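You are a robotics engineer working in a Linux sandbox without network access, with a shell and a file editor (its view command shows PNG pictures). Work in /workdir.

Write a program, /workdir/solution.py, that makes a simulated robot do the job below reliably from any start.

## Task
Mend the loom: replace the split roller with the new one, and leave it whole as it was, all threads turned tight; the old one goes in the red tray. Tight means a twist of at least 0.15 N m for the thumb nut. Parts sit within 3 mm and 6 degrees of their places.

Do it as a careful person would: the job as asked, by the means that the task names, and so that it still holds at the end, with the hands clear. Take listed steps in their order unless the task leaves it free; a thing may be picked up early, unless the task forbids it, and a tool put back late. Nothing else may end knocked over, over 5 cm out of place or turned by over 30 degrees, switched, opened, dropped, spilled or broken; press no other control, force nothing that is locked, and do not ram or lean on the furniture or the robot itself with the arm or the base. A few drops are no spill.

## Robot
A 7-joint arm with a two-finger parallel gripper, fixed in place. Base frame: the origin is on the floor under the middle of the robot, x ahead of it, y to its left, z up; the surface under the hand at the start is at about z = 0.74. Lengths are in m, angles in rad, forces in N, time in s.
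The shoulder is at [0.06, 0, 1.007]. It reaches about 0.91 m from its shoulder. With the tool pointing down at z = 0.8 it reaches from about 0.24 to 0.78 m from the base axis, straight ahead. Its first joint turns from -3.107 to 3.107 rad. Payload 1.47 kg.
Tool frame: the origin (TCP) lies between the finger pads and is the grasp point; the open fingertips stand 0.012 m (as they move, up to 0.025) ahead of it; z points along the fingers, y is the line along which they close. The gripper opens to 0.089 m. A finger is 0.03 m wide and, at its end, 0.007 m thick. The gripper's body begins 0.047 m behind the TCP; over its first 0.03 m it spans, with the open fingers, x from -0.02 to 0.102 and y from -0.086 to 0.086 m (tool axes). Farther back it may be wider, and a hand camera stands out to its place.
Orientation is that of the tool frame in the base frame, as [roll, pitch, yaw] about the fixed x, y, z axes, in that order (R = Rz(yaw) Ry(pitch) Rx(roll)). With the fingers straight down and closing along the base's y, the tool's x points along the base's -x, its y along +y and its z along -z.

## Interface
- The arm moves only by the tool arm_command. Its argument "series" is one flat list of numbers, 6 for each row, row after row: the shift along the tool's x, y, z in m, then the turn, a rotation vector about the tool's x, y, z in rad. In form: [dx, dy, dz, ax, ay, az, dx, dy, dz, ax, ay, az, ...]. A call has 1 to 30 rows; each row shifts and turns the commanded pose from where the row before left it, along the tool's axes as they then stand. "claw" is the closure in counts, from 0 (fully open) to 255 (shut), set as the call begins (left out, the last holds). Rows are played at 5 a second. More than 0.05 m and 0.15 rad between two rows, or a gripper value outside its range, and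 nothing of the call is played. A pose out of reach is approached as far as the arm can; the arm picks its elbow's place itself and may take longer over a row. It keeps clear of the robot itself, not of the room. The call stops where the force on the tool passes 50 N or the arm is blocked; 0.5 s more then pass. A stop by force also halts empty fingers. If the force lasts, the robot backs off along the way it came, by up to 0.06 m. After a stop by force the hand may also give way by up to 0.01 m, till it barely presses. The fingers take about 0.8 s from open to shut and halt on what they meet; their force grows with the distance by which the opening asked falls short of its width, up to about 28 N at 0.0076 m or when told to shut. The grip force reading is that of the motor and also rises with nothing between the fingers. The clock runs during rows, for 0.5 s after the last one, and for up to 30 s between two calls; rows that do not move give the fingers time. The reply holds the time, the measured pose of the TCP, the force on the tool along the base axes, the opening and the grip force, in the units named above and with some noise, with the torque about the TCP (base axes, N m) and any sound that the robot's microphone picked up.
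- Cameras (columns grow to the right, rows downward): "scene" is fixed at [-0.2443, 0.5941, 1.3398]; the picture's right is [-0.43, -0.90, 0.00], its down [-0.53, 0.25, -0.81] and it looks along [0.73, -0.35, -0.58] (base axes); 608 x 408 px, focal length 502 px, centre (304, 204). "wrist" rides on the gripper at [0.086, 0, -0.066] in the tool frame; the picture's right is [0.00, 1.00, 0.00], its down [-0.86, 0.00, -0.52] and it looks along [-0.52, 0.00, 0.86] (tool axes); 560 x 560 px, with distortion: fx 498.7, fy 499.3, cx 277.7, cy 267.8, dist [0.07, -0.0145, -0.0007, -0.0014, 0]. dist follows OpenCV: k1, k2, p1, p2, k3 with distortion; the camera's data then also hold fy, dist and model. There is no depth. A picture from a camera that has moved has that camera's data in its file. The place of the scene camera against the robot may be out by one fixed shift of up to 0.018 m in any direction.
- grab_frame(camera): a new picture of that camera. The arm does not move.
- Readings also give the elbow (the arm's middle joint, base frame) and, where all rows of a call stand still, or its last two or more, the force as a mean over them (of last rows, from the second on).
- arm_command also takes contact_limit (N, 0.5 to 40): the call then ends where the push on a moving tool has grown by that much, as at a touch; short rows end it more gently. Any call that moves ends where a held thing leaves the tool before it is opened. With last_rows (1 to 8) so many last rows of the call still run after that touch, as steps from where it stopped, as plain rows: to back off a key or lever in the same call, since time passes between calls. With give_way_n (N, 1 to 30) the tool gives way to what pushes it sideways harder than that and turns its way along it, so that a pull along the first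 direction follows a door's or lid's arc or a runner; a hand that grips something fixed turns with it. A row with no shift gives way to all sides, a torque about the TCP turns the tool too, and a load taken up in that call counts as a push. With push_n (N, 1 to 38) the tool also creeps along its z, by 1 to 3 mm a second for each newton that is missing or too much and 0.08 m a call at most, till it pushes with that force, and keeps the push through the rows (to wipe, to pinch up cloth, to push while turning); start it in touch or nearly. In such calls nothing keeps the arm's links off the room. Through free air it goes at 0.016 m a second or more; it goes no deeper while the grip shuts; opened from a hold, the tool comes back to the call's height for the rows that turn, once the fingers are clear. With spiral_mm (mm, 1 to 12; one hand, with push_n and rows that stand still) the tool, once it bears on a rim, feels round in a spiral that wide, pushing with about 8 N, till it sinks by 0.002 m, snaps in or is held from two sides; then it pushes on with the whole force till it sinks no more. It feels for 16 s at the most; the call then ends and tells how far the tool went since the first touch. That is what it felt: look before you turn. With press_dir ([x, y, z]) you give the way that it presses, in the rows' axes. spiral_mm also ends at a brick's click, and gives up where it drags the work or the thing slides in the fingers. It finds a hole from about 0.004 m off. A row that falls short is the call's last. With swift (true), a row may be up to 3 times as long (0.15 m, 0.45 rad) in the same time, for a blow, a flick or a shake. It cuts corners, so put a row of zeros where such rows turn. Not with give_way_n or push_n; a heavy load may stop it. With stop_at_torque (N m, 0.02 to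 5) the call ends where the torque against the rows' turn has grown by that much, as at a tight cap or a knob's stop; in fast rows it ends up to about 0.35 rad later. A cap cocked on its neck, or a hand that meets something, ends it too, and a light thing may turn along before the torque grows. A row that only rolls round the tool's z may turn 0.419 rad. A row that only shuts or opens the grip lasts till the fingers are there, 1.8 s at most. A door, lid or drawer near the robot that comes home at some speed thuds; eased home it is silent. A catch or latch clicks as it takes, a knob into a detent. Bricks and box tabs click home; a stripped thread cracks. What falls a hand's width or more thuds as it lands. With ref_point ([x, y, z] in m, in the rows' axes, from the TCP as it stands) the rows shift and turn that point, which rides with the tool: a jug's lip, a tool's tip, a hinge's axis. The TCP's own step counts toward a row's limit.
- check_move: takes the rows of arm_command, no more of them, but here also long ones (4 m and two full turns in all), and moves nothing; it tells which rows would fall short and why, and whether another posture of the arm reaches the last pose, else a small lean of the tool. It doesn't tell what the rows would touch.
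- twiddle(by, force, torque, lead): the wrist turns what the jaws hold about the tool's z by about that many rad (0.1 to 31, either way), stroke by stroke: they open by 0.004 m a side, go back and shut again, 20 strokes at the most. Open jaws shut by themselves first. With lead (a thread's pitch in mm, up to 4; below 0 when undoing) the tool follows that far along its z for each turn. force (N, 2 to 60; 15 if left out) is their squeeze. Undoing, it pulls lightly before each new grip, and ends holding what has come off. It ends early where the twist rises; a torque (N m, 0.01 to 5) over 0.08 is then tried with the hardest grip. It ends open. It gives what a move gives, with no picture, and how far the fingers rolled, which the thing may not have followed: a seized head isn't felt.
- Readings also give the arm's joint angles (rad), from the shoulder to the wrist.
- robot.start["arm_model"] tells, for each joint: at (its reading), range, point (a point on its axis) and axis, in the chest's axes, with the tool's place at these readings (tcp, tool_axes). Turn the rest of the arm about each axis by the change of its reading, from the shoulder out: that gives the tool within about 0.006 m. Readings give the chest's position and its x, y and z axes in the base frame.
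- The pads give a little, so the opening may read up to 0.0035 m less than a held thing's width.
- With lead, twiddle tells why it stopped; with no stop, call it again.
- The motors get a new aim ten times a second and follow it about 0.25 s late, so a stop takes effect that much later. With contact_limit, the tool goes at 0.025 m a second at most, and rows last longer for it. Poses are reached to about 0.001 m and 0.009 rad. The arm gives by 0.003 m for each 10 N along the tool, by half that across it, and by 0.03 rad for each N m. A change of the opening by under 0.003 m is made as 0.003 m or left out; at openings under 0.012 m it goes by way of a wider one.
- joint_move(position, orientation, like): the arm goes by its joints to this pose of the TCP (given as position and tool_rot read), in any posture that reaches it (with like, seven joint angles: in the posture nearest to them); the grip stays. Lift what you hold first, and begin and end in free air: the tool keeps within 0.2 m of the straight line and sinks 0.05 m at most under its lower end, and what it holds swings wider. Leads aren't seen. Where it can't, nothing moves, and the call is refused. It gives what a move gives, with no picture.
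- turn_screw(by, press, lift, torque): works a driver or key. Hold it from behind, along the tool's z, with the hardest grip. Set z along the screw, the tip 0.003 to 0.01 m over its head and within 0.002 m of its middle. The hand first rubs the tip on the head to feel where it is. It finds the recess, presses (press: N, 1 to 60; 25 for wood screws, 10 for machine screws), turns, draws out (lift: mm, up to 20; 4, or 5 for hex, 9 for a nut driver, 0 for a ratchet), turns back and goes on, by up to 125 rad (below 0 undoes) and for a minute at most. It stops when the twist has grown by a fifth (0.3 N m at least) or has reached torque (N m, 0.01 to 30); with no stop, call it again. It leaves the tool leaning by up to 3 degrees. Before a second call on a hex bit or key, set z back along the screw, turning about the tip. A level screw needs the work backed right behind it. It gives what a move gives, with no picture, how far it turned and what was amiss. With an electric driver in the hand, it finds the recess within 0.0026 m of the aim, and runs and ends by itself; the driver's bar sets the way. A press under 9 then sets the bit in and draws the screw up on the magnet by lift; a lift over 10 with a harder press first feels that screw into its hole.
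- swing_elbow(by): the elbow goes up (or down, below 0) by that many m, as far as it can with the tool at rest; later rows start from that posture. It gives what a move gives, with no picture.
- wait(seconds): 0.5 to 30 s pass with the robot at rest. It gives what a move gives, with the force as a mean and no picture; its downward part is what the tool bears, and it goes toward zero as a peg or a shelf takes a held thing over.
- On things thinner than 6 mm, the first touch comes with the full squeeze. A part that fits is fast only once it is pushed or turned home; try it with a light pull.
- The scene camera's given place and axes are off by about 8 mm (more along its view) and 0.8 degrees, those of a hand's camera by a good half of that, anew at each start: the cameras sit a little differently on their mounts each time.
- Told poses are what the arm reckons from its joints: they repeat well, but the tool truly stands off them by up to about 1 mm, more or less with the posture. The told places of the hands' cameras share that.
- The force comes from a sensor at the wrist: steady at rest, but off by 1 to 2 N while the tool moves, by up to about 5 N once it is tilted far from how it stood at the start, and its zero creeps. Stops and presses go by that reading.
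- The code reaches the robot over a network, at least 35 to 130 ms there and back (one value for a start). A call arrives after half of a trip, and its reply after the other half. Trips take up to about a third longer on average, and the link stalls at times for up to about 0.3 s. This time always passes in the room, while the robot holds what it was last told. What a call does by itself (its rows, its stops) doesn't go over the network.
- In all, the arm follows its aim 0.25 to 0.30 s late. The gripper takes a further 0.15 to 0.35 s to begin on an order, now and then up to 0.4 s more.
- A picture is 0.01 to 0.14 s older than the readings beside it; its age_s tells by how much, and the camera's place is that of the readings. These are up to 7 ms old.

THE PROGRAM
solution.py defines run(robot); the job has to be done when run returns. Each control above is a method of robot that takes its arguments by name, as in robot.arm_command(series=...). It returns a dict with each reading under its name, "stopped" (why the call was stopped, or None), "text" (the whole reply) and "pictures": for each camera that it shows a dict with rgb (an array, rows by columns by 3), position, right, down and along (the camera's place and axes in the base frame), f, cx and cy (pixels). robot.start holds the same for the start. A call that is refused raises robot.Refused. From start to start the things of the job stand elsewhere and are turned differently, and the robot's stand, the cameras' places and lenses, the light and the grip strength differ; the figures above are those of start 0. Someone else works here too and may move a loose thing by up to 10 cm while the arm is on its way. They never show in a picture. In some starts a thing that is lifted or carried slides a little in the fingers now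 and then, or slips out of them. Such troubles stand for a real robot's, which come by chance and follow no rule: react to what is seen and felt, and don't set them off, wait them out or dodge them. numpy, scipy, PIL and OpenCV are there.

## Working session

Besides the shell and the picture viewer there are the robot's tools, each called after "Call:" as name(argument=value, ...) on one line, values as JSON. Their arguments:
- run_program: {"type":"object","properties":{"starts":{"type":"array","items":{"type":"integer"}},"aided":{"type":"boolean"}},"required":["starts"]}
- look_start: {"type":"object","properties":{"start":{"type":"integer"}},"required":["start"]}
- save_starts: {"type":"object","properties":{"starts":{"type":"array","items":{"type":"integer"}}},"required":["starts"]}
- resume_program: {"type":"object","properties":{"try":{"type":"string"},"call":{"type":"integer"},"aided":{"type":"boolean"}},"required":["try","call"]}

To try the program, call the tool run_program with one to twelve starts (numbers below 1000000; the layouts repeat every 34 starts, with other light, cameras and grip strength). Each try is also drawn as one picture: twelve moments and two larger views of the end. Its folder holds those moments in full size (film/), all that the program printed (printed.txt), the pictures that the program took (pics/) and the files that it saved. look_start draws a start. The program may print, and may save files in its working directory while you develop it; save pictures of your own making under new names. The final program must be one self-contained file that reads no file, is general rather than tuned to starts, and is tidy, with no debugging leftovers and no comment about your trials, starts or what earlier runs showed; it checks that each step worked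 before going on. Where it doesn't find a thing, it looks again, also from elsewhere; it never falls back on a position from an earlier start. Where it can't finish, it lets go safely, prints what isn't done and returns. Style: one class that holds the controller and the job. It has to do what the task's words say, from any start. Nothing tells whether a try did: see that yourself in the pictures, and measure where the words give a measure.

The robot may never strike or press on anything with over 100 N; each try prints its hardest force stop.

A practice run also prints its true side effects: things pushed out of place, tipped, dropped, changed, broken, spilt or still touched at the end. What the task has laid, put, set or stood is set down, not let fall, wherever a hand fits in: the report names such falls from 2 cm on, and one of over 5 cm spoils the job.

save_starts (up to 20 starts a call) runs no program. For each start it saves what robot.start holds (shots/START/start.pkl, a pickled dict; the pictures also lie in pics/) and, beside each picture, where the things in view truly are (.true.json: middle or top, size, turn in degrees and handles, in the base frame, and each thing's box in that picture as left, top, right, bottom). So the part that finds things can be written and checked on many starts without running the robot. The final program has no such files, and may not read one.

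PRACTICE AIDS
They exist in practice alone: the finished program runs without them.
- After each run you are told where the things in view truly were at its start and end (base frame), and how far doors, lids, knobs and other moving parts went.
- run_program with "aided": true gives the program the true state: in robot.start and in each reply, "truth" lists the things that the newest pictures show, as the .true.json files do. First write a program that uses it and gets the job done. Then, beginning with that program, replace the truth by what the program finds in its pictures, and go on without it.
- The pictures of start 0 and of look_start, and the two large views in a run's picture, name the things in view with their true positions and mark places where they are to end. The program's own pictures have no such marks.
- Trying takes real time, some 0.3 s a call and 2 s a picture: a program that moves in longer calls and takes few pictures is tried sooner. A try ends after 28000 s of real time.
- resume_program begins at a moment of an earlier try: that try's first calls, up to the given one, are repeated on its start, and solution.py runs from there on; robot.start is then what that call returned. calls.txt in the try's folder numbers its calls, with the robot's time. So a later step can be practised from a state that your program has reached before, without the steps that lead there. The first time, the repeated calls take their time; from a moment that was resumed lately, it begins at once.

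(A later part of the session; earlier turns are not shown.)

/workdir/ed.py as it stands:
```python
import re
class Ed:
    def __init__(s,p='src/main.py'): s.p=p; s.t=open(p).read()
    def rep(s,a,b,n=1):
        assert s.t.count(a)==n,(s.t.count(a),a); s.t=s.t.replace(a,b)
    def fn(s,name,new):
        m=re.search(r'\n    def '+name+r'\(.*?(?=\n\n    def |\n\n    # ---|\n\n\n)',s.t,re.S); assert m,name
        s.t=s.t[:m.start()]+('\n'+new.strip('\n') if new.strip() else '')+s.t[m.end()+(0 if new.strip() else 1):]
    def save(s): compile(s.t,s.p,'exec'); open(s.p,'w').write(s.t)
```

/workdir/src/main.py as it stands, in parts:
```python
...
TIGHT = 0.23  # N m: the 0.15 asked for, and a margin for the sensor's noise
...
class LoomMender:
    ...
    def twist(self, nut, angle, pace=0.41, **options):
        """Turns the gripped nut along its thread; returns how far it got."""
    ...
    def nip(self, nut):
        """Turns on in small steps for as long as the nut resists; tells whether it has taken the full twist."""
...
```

```bash
cd /workdir && cat > e43.py <<'E'
from ed import Ed
e=Ed()
e.fn('nip','''    def nip(self, nut):
        """Turns on in small steps for as long as the nut resists; returns the twist that it has taken."""
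        twists = []
        while len(twists) < 3 or (twists[-1] > 0.06 and len(twists) < 10):
            self.twist(nut, -0.045)
            twists.append(self.reading["ft_torque"][2] - self.idle_torque)
            if twists[-1] > TIGHT + 0.03 or (len(twists) > 1 and min(twists[-2:]) > TIGHT):
                return twists[-1]
        return np.median(twists[-4:])
''')
e.rep('''            if self.reading["stopped"] and self.nip(nut):
                return
''','''            twist = self.nip(nut) if self.reading["stopped"] else 0.0
            if twist > 0.8 * TIGHT:
                print(f"A thumb nut is tight at {twist:.2f} N m.")
                return
''')
e.save()
E
python e43.py; cat turnstat.py | head -20; for r in 041_start149 041_start152 040_start138; do awk '/STEP 10/,/STEP 12/' runs/$r/log.txt | grep "STEP\| \. " | sed "s/stopped in row \([0-9]*\): .*/STOP \1/; s/  */ /g" | grep -v "claw': 1\|contact" | sed 's/\[[0-9. ]*\] F \[[^]]*\]//' | cut -c1-110; done | head -70
```

```text
import glob,pickle,sys,numpy as np
for run in sorted(sum([glob.glob('runs/'+a) for a in sys.argv[1:]],[])):
    vs=sorted(glob.glob(run+'/v*.pkl')); out={}
    for f in vs[-6:]:
        d=pickle.load(open(f,'rb')); T=d['truth']
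        loom=[t for t in T if t['name']=='loom frame']
        for t in T:
            if t['name']=='thumb nut' and loom and (t['centre'][1]-t['centre'][0])>(loom[0]['centre'][1]-loom[0]['centre'][0]): out[t['centre'][0]>loom[0]['centre'][0]-0.066]=t['yaw']+45
    print(run[9:],list(out.values()),end='; ')
[395 733s] STEP 10 fasten thumb nut
[398 738s] . 2  T -0.01 w 0.0371 q7 -0.979 
[400 742s] . 1 {'claw': 255}  T 0.0 w 0.0248 q7 -0.967 
[401 743s] . 30 {'stop_at_torque': 0.12}  T 0.04 w 0.0248 q7 -0.796 ['STOP 3
[402 744s] . 1  T 0.17 w 0.0248 q7 -0.756 
[403 745s] . 1  T 0.19 w 0.0248 q7 -0.716 
[404 746s] . 1  T 0.24 w 0.0248 q7 -0.674 
[405 747s] . 1  T 0.25 w 0.0248 q7 -0.628 
[407 750s] . 6  T -0.01 w 0.0367 q7 -0.621 
[408 750s] STEP 11 fasten thumb nut
[411 754s] . 2  T -0.01 w 0.0367 q7 -0.955 
[413 758s] . 1 {'claw': 255}  T 0.02 w 0.0248 q7 -0.949 
[414 759s] . 30 {'stop_at_torque': 0.12}  T 0.04 w 0.0248 q7 -0.773 ['STOP 3
[415 760s] . 1  T 0.13 w 0.0248 q7 -0.738 
[416 761s] . 1  T 0.24 w 0.0248 q7 -0.695 
[417 762s] . 1  T 0.27 w 0.0248 q7 -0.653 
[419 765s] . 6  T 0.0 w 0.0367 q7 -0.644 
[420 765s] STEP 12 inspect
[395 681s] STEP 10 fasten thumb nut
[398 686s] . 2  T -0.01 w 0.0374 q7 -0.977 
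[400 689s] . 1 {'claw': 255}  T -0.02 w 0.0252 q7 -0.956 
[401 691s] . 30 {'stop_at_torque': 0.12}  T -0.08 w 0.0241 q7 -0.688 ['STOP 4
[402 692s] . 1  T 0.08 w 0.0241 q7 -0.649 
[403 692s] . 1  T 0.17 w 0.0241 q7 -0.611 
[404 693s] . 1  T 0.15 w 0.0241 q7 -0.564 
[405 694s] . 1  T 0.17 w 0.0241 q7 -0.518 
[406 694s] . 1  T 0.19 w 0.0241 q7 -0.475 
[407 695s] . 1  T 0.26 w 0.0241 q7 -0.428 
[408 696s] . 1  T 0.32 w 0.0244 q7 -0.386 
[410 699s] . 6  T -0.01 w 0.0374 q7 -0.417 
[411 699s] STEP 11 fasten thumb nut
[414 703s] . 2  T -0.01 w 0.0374 q7 -0.876 
[416 707s] . 1 {'claw': 255}  T -0.04 w 0.0244 q7 -0.86 
[417 708s] . 30 {'stop_at_torque': 0.12}  T -0.08 w 0.0241 q7 -0.67 ['STOP 3
[418 709s] . 1  T 0.08 w 0.0241 q7 -0.63 
[419 709s] . 1  T 0.15 w 0.0241 q7 -0.59 
[420 710s] . 1  T 0.17 w 0.0241 q7 -0.552 
[421 711s] . 1  T 0.15 w 0.0241 q7 -0.511 
[422 712s] . 1  T 0.18 w 0.0241 q7 -0.463 
[423 712s] . 1  T 0.24 w 0.0241 q7 -0.426 
[424 713s] . 1  T 0.28 w 0.0244 q7 -0.382 
[426 716s] . 6  T -0.01 w 0.0374 q7 -0.394 
[427 716s] STEP 12 inspect
[371 667s] STEP 10 fasten thumb nut
[374 672s] . 2  T -0.02 w 0.0373 q7 -0.929 
[376 675s] . 1 {'claw': 255}  T -0.04 w 0.0239 q7 -0.923 
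[377 677s] . 30 {'stop_at_torque': 0.12}  T -0.11 w 0.0239 q7 -0.737 ['STOP 3
[378 677s] . 1  T 0.14 w 0.0239 q7 -0.703 
[379 678s] . 1  T 0.14 w 0.0239 q7 -0.665 
[380 679s] . 1  T 0.19 w 0.0239 q7 -0.62 
[381 680s] . 1  T 0.15 w 0.0239 q7 -0.583 
[382 681s] . 1  T 0.22 w 0.0239 q7 -0.541 
[383 681s] . 1  T 0.23 w 0.0239 q7 -0.497 
[385 684s] . 6  T -0.02 w 0.0373 q7 -0.496 
[386 684s] STEP 11 fasten thumb nut
[389 688s] . 2  T -0.03 w 0.0373 q7 -0.984 
[391 692s] . 1 {'claw': 255}  T -0.05 w 0.0239 q7 -0.983 
[392 693s] . 22 {'stop_at_torque': 0.12}  T -0.12 w 0.0239 q7 -0.81 ['STOP 3
[393 694s] . 1  T 0.08 w 0.0239 q7 -0.778 
[394 695s] . 1  T 0.12 w 0.0239 q7 -0.735 
[395 696s] . 1  T 0.14 w 0.0239 q7 -0.691 
[396 697s] . 1  T 0.2 w 0.0239 q7 -0.649 
[397 698s] . 1  T 0.23 w 0.0239 q7 -0.606 
[399 700s] . 6  T -0.04 w 0.0373 q7 -0.597 
[400 700s] STEP 12 inspect
```

```bash
cd /workdir && awk 'length>120' src/main.py | head; wc -l src/main.py; cat build.py; sed -n 1,420p src/main.py
```

```text
1508 src/main.py
import sys,pickle,base64
s=open('src/main.py').read()
if len(sys.argv)>1 and sys.argv[1]=='final':
    open('solution.py','w').write(s); sys.exit()
res,calls=None,0
if len(sys.argv)>1:
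    b=open(sys.argv[1],'rb').read(); calls=pickle.loads(b)[0]; res=base64.b64encode(b).decode(); print('resume at call',calls)
open('solution.py','w').write(s+f'\nRESUME={res!r}\nCALLS0={calls}\n'+open('src/dev.py').read())
"""Mend the loom: swap its split roller for the new one and turn every thumb nut tight.

Each thing is modelled by a few blocks and cylinders. The models are fitted to the edges in the
wrist camera's pictures, and they also serve to choose grasps that are in reach and clear of the rest.
Poses are 4 x 4 matrices in the base frame. A part that can be held has its origin in the middle of
its underside (a roller: on its axis), its length along y, and is gripped along x.
"""
from collections import namedtuple
from contextlib import suppress
from itertools import chain, permutations, product
from operator import itemgetter
from types import SimpleNamespace

import cv2
import numpy as np
from scipy.spatial.transform import Rotation

X, Y, Z = np.eye(3)
MM, DEGREE, FULL_TURN = 0.001, np.pi / 180, 2 * np.pi
SIDES = (-1, 1)
STILL = [0.0] * 6
by_score = itemgetter(0)

TABLE = 0.74
BOARD_THICKNESS = 12 * MM
LOOM_BASE = 18 * MM
LOOM_HEIGHT = 90 * MM
ROLLER_SEAT, BAR_SEAT, NUT_SEAT = np.array([[120, 0, 41], [94, 0, 62], [94, 55, 74]]) * MM
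LEAFLET_LEAN = 27 * DEGREE
BEVEL = 0.2 * MM
LEAD = 1 * MM
THREAD_TURNS = 6
TIGHT = 0.23  # N m: the 0.15 asked for, and a margin for the sensor's noise
FULL_OPENING = 88.9 * MM
CAMERA_TILT = 0.545  # between the wrist camera's line of sight and the fingers
ATTEMPTS = 10


class Trouble(Exception):
    """A step did not work."""


def frame(place=(0, 0, 0), axes=np.eye(3)):
    pose = np.eye(4)
    pose[:3, :3], pose[:3, 3] = axes, place
    return pose


def turn(vector):
    return Rotation.from_rotvec(vector).as_matrix()


def turn_of(axes):
    return Rotation.from_matrix(axes).as_rotvec()


def spin(vector):
    return frame(axes=turn(vector))


def pose_of(row):
    return frame(row[:3], turn(row[3:]))


def row_of(pose):
    return np.r_[pose[:3, 3], turn_of(pose[:3, :3])]


def inverse(pose):
    return frame(-pose[:3, 3] @ pose[:3, :3], pose[:3, :3].T)


def apply(pose, points):
    return np.asarray(points, float) @ pose[:3, :3].T + pose[:3, 3]


def lifted(pose, height):
    return frame(height * Z) @ pose


def unit(vectors):
    return vectors / (np.linalg.norm(vectors, axis=-1, keepdims=True) + 1e-12)


def wrap(angle):
    return (angle + np.pi) % FULL_TURN - np.pi


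def heading(vector):
    return np.arctan2(vector[1], vector[0])


def tilt_of(pose):
    return np.arccos(np.clip(pose[2, 2], -1, 1))


def levelled(pose):
    return frame(pose[:3, 3], turn(heading(pose[:3, 0]) * Z))


def downward(yaw):
    """Axes of a tool that points down with its camera toward yaw."""
    return turn(yaw * Z) @ np.diag([1.0, -1.0, -1.0])


def lookup(image, pixels):
    pixels = np.asarray(pixels, np.float32)
    return cv2.remap(image, pixels[..., 0], pixels[..., 1], cv2.INTER_LINEAR, borderMode=cv2.BORDER_REPLICATE)


# A block, or the cylinder along the given axis that fills it.
Solid = namedtuple("Solid", "centre half axis")


def block(xs, ys, zs, axis=None):
    low, high = np.sort([xs, ys, zs]).T * MM
    return Solid((low + high) / 2, (high - low) / 2, axis)


def post(radius, zs, x=0, y=0):
    return block((x - radius, x + radius), (y - radius, y + radius), zs, axis=2)


def shaft(radius, ys, z=0):
    return block((-radius, radius), ys, (z - radius, z + radius), axis=1)


def outline(solid, eye, spacing):
    """Points and directions of a solid's edges, and of its contour as seen from eye."""
    half, lines, points, ways = solid.half - BEVEL, [], [], []
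    if solid.axis is None:
        lines = [(k, np.roll([0, a, b], k) * half) for k, a, b in product(range(3), SIDES, SIDES)]
    else:
        along, first, second = np.roll(np.eye(3), -solid.axis, axis=0)
        radius = half @ first
        angles = np.linspace(0, FULL_TURN, max(12, int(FULL_TURN * radius / spacing)), endpoint=False)
        spokes = np.outer(np.cos(angles), first) + np.outer(np.sin(angles), second)
        sight = (eye - solid.centre) * (1 - along)
        slant = min(radius / (np.linalg.norm(sight) + 1e-9), 1)
        for side in SIDES:
            points.append(radius * spokes + side * half * along)
            ways.append(np.cross(along, spokes))
            spoke = slant * unit(sight) + side * np.sqrt(1 - slant ** 2) * np.cross(along, unit(sight))
            lines.append((solid.axis, radius * spoke))
    for k, middle in lines:
        count = int(2 * half[k] / spacing)
        points.append(middle + np.outer((np.arange(count) - (count - 1) / 2) * spacing, np.eye(3)[k]))
        ways.append(np.tile(np.eye(3)[k], (count, 1)))
    return solid.centre + np.vstack(points), np.vstack(ways)


def hides(solid, points, eye):
    """Which of the points lie behind or inside the solid as seen from eye."""
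    origin, sight, half = points - solid.centre, eye - points + 1e-9, solid.half - 1.7 * BEVEL
    ends = np.array([-half - origin, half - origin]) / sight
    enter, leave = ends.min(0), ends.max(0)
    if solid.axis is not None:
        plane = np.arange(3) != solid.axis
        origin, sight = origin[:, plane], sight[:, plane]
        square = (sight ** 2).sum(1)
        middle = -(origin * sight).sum(1) / square
        spread = middle ** 2 - ((origin ** 2).sum(1) - half[plane][0] ** 2) / square
        root = np.sign(spread) * np.sqrt(abs(spread))
        enter[:, plane], leave[:, plane] = (middle - root)[:, None], (middle + root)[:, None]
    return np.maximum(enter.max(1), 0) < np.minimum(leave.min(1), 1)


def distance(solids, points):
    """Signed distance of each point from the nearest of the solids."""
    gaps = []
    for solid in solids:
        offset = abs(points - solid.centre)
        if solid.axis is not None:
            plane = np.arange(3) != solid.axis
            offset[..., plane] = np.linalg.norm(offset[..., plane], axis=-1, keepdims=True) * [1, 0]
        beyond = offset - solid.half
        gaps.append(np.linalg.norm(np.maximum(beyond, 0), axis=-1) + np.minimum(beyond.max(-1), 0))
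    return np.min(gaps, axis=0)


def filling(solids, counts):
    """A lattice of points through each solid's bounding block."""
    lattice = np.array(list(product(*(np.linspace(-1, 1, count) for count in counts))))
    return np.vstack([solid.centre + solid.half * lattice for solid in solids])


def finger_reach(opening):
    """How far the fingertips stand ahead of the TCP."""
    return np.interp(opening / MM, [26, 36, 45, 60, 89], [24.8, 24.2, 23.3, 20.8, 12]) * MM


def head_height(tilt):
    """How high the middle of a nut's head is when the nut lies on the ground at that tilt."""
    return max(12.2 * np.sin(tilt) + 4.6 * abs(np.cos(tilt)), 7 * np.sin(tilt) + 11 * np.cos(tilt)) * MM


def bar_height(tilt):
    """How high the middle of the bar's wood is when the bar stands on end or lies on its spring."""
    return max(66 * np.sin(tilt), -12 * np.cos(tilt)) * MM


def fingers(opening, reach):
    """The blocks that make up the fingers, in the tool's frame, in pairs from the tips back."""
    half, tip = opening / 2 / MM, reach / MM
    return [block((-15, 15), (side * half, side * (half + thickness)), (tip - far, tip - near))
            for near, far, thickness in ((0, 7, 7), (7, 42, 13), (42, 52, 24), (52, 75, 38)) for side in SIDES]


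def hand_points(opening, width):
    """Points of the hand, in the tool's frame, while it closes from opening to width."""
    front, links = 42 + opening / 2 / MM, 72 + opening / 6 / MM
    body = [block((-20, 102), (-front, front), (-77, -47)), block((-20, 20), (-links, links), (-77, -47)),
            block((-45, 45), (-45, 45), (-250, -90))]
    opened, closed = (fingers(gap, finger_reach(width)) for gap in (opening, width))
    tips = closed[:2] + opened[:4]
    return np.vstack([filling(tips, (11, 5, 3)), filling(opened[2:], (5, 3, 4)), filling(body, (10, 10, 4))])


# The things' shapes, in mm. A cheek of the loom is made of three stretches, the low one being the slot for a roller.
CHEEK = (((64, 114.5), 62), ((114.5, 125.5), 36), ((125.5, 148), 62))
SHAPES = {
    "frame": [block((-148, 148), (-64, 64), (0, 18))]
    + [block(end * np.array(xs), (46 * side, 64 * side), (18, top))
       for end, side, (xs, top) in product(SIDES, SIDES, CHEEK)]
    + [post(3, (62, 83), 94 * end, 55 * side) for end, side in product(SIDES, SIDES)],
    "bar": [block((-8, 8), (-44, 44), (0, 12)), shaft(3, (-34, 34), 15)]
    + [block((-32, 32), (44 * side, 66 * side), (0, 12)) for side in SIDES]
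    + [post(3.6, (11, 12), 0, 55 * side) for side in SIDES],
    "nut": [post(7, (0, 6.5)), post(12.7, (6.5, 15.5)), post(3, (15, 16))],
    "roller": [shaft(14, (-43.5, 43.5)), shaft(14, (-1.7, 1.7)), shaft(5, (-64, -43.5)), shaft(5, (43.5, 64))],
    "tray": [block((-50, 50), (-85, 85), (0, 4))]
    + [block((47 * side, 50 * side), (-85, 85), (4, 22)) for side in SIDES]
    + [block((-47, 47), (82 * side, 85 * side), (4, 22)) for side in SIDES],
    "board": [block((-340, 340), (-150, 150), (-12, 0)), block((-334, 334), (-144, 144), (-1, 0))],
}
EXTENTS = {kind: np.max([abs(solid.centre) + solid.half for solid in SHAPES[kind]], axis=0) for kind in SHAPES}
# The tray is smoothly rounded: only the straight stretches of its rim show as edges.
OUTLINES = {**SHAPES, "tray": [block((47 * side, 50 * side), (-77, 77), (21, 22)) for side in SIDES]
            + [block((-42, 42), (82 * side, 85 * side), (21, 22)) for side in SIDES]}

# level: height of the telling cross-section; red, yellow: ranges of log(R / G) and log(G / B).
Look = namedtuple("Look", "level red yellow")
LOOKS = {
    "bar": Look(11 * MM, (0.18, 0.6), (0.05, 0.6)),
    "nut": Look(11 * MM, (-0.05, 0.7), (0.55, 3)),
    "roller": Look(0, (-0.05, 0.33), (-0.05, 0.6)),
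    "tray": Look(21 * MM, (0.55, 3), (-0.3, 0.5)),
    "board": Look(0, (-1, -0.03), (-0.2, 0.6)),
}
# Brightness counts for less than hue in an edge, since shadows and wood grain change mainly the former.
CONTRAST = np.array([[0.3, 0.3, 0.3], [1.0, -1.0, 0.0], [0.4, 0.4, -0.8]], np.float32).T

# level: height of the gripped spot; rest: height of the origin over what the part lies on;
# entry: height over its seat at which the part first meets the loom; depths: how far the fingertips pass the spot.
Handling = namedtuple("Handling", "width level rest entry depths pitches offsets")
HANDLING = {
    "bar": Handling(16 * MM, 6 * MM, 0, 21 * MM, (3.5,), (0, 6, 14, -14, 24, -24), (0, -18, 18)),
    "nut": Handling(25 * MM, 11 * MM, 0, 3 * MM, (7.5,), (0, 6, 10, 14, -14, 20, 30), (0, 6, -6)),
    "roller": Handling(28 * MM, 0, 14 * MM, 35 * MM, (9, 6, 4), (0, 8, -8, 16, -16, 24, 32), (0, -16, 16)),
}
# Tilts, in degrees, at which a part stays by itself, and those at which a nut is let go on its way back to upright.
RESTS = {"bar": (0, 90, 180), "nut": (0, 52, 90, 180), "roller": (0,)}
NUT_STAGES = (0, 52, 106)
# Turns the bar over so that only its spring changes sides.
OVERTURN = frame(12 * MM * Z, turn(np.pi * Y))
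Grip = namedtuple("Grip", "cost pose opening")
# Steps back from a grip: till the fingers are clear of the part, and till the camera sees it well.
CLEAR, HOVER = frame(-25 * MM * Z), frame(-60 * MM * Z)
# Where to try, round the place that the pictures give, till a part goes in.
PROBES = [1.1 * MM * np.array([x, y, 0]) for a, b in ((0, 1), (1, 1), (0, 2), (1, 2), (2, 1))
          for x, y in ((0, 0), (a, b), (-a, -b), (b, -a), (-b, a))]
# Ways to turn a nut, in degrees: how far the hand leans to gain reach, and the sweep of one stroke.
STROKES = ((0, 240), (6, 135), (10, 135), (14, 135), (14, 90), (20, 90))


class LoomMender:
    """Holds what is known of the scene, and sees, moves and does the job by it."""

    def __init__(self, robot):
        self.robot = robot
        self.reading = robot.start
        self.aim = self.tool()
        self.mount = inverse(self.aim) @ self.told_camera(robot.start["pictures"]["wrist"])
        self.camera_error = np.eye(4)
        arm = robot.start["arm_model"]
        joints, last_axis = np.array(arm["point"]), np.array(arm["axis"][6])
        hand = np.array(arm["tcp"]) - joints[5]
        self.shoulder = joints[1] + robot.start["chest position"]
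        self.arm_length = np.linalg.norm(joints[3] - joints[1]) + np.linalg.norm(joints[5] - joints[3])
        self.hand_length, self.hand_offset = abs(hand @ last_axis), np.linalg.norm(np.cross(hand, last_axis))
        self.parts, self.failed = [], []
        self.board = self.loom = self.tray = self.old = self.new = self.end = None
        self.bars, self.nuts = {}, {}
        self.held = self.in_hand = self.grip = self.stud = None
        self.idle_torque = 0.0

    # ---------------------------------------------------------------- the scene

    def add(self, name, kind, pose=None, seat=None):
        """Enters a part; one that sits in the loom has a seat, its pose in the loom's frame."""
        pose = pose if seat is None else self.loom.pose @ seat
        part = SimpleNamespace(name=name, kind=kind, pose=pose, seat=seat, home=seat, lost=False)
        self.parts.append(part)
        return part

    def others(self, *parts):
        return [other for other in self.parts if other.pose is not None and all(other is not part for part in parts)]

    def assembly(self):
        return [self.loom] + [part for part in self.parts if part.seat is not None]

    def felt(self):
        return self.loom.pose[2, 3] if self.loom else TABLE + BOARD_THICKNESS

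    def room(self, points, parts, enough=30 * MM):
        """Least distance of the points from the parts, or enough if they are farther off than that."""
        gap = enough
        for part in parts:
            local, solids = apply(inverse(part.pose), points), SHAPES[part.kind]
            near = local[np.all(abs(local) < EXTENTS[part.kind] + enough, axis=1)]
            if len(near):
                gap = min(gap, distance(solids, near).min())
        return gap

    def clearance(self, points, enough, *ignored):
        """Least distance of the points from the things, the table and the leaflet that leans back behind them."""
        to_board = inverse(self.board.pose)
        foot = max([0.17] + [apply(to_board @ part.pose, filling(SHAPES["roller"], (2, 2, 2)))[:, 1].max()
                             for part in self.others(self.held) if part.kind == "roller"])
        height = points[:, 2] - self.felt() + BOARD_THICKNESS
        leaflet = (foot - apply(to_board, points)[:, 1]) * np.cos(LEAFLET_LEAN) + height * np.sin(LEAFLET_LEAN)
        return min(height.min(), leaflet.min(), self.room(points, self.others(*ignored), enough))

    # ---------------------------------------------------------------- pictures

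    def told_camera(self, picture):
        axes = np.array([picture[name] for name in ("right", "down", "along")]).T
        return frame(picture["position"], Rotation.from_matrix(axes).as_matrix())

    def view_of(self, picture):
        told = self.told_camera(picture)
        return SimpleNamespace(rgb=cv2.GaussianBlur(picture["rgb"].astype(np.float32), (0, 0), 0.9), lens=picture,
                               told=told, tool=told @ inverse(self.mount), opening=self.reading["grip_width"])

    def snap(self):
        return self.view_of(self.robot.grab_frame(camera="wrist")["pictures"]["wrist"])

    def camera(self, view):
        return view.told @ self.camera_error

    def project(self, view, points, camera=None):
        local = apply(inverse(self.camera(view) if camera is None else camera), points)
        x, y = np.moveaxis(local[..., :2] / np.maximum(local[..., 2:], 0.01), -1, 0)
        k1, k2, p1, p2, k3 = view.lens["dist"]
        square = np.minimum(x * x + y * y, 1)
        radial = 1 + square * (k1 + square * (k2 + square * k3))
        column = x * radial + 2 * p1 * x * y + p2 * (square + 2 * x * x)
        row = y * radial + 2 * p2 * x * y + p1 * (square + 2 * y * y)
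        return np.stack([column * view.lens["f"] + view.lens["cx"], row * view.lens["fy"] + view.lens["cy"]], -1)

    def in_picture(self, view, pixels):
        return np.all((pixels > 3) & (pixels < np.array(view.rgb.shape[1::-1]) - 4), axis=-1)

    def visible(self, view, points, parts):
        """Which points are in the picture and hidden by neither the parts nor the fingers."""
        seen = self.in_picture(view, self.project(view, points))
        own = fingers(view.opening, finger_reach(view.opening))
        own = [solid._replace(half=solid.half + 1.5 * MM) for solid in own]
        for pose, solids in [(part.pose, SHAPES[part.kind]) for part in parts] + [(view.tool, own)]:
            local, eye = apply(inverse(pose), points), apply(inverse(pose), self.camera(view)[:3, 3])
            for solid in solids:
                seen[seen] = ~hides(solid, local[seen], eye)
        return seen

    def edges(self, view, parts):
        """Points and directions of the parts' edges that should show in the picture."""
        eye, points, ways = self.camera(view)[:3, 3], [], []
        for part in parts:
            spacing = {"nut": 1.5, "board": 8}.get(part.kind, 3) * MM
            for solid in OUTLINES[part.kind]:
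                local, way = outline(solid, apply(inverse(part.pose), eye), spacing)
                points.append(apply(part.pose, local))
                ways.append(way @ part.pose[:3, :3].T)
        points, ways = np.vstack(points), np.vstack(ways)
        keep = self.visible(view, points, parts + self.others(self.board, *parts))
        keep &= abs((ways * unit(points - eye)).sum(1)) < 0.95
        return points[keep], ways[keep]

    def matches(self, view, points, ways, tolerance, shift):
        """For each edge point: the nearest edge in the picture, its normal, and how good the match is (0 to 1).

        With shift, all points first move together, by up to that many pixels, to where they fit best.
        """
        reach = max(shift, int(2 * tolerance)) + 2
        pixels = self.project(view, points)
        along = unit(self.project(view, points + MM * ways) - pixels)
        across = along[:, ::-1] * [1, -1]
        lines = pixels[:, None] + np.arange(-reach - 2, reach + 3)[:, None] * across[:, None]
        colours = sum(lookup(view.rgb, lines + k * along[:, None]) for k in (-1.5, 0, 1.5)) / 3
        strength = np.linalg.norm((colours[:, 2:] - colours[:, :-2]) @ CONTRAST, axis=2)
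        strength /= colours.mean((1, 2))[:, None] + 40
        steps = range(-shift, shift + 1, 1 + shift // 60)
        shifts = [move for move in product(steps, steps) if np.hypot(*move) <= shift]
        shifted = np.rint(across @ np.transpose(shifts)).astype(int)
        scores = np.take_along_axis(strength / (strength + 0.1), shifted + reach + 1, axis=1).sum(0)
        left, middle, right = strength[:, :-2], strength[:, 1:-1], strength[:, 2:]
        peaks = np.clip((right - left) / np.maximum(4 * middle - 2 * left - 2 * right, 1e-6), -1, 1)
        offsets = np.arange(-reach, reach + 1) + peaks
        quality = (middle >= np.maximum(left, right)) * middle ** 2 / (middle ** 2 + 0.08 ** 2)
        quality = quality * np.exp(-0.5 * ((offsets - shifted[:, [np.argmax(scores)]]) / tolerance) ** 2)
        best = np.arange(len(points)), np.argmax(quality, axis=1)
        return pixels + across * offsets[best][:, None], across, quality[best]

    def fit(self, views, parts, slack, shift=12, camera_slack=STILL):
        """Moves the parts as one body till their edges lie on those in the pictures; returns how well they do.

        slack tells how far off the first part may be along and about its levelled axes, camera_slack the same
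        for the camera on its mount.
        """
        pivot, starts, first_error = levelled(parts[0].pose), [part.pose for part in parts], self.camera_error
```

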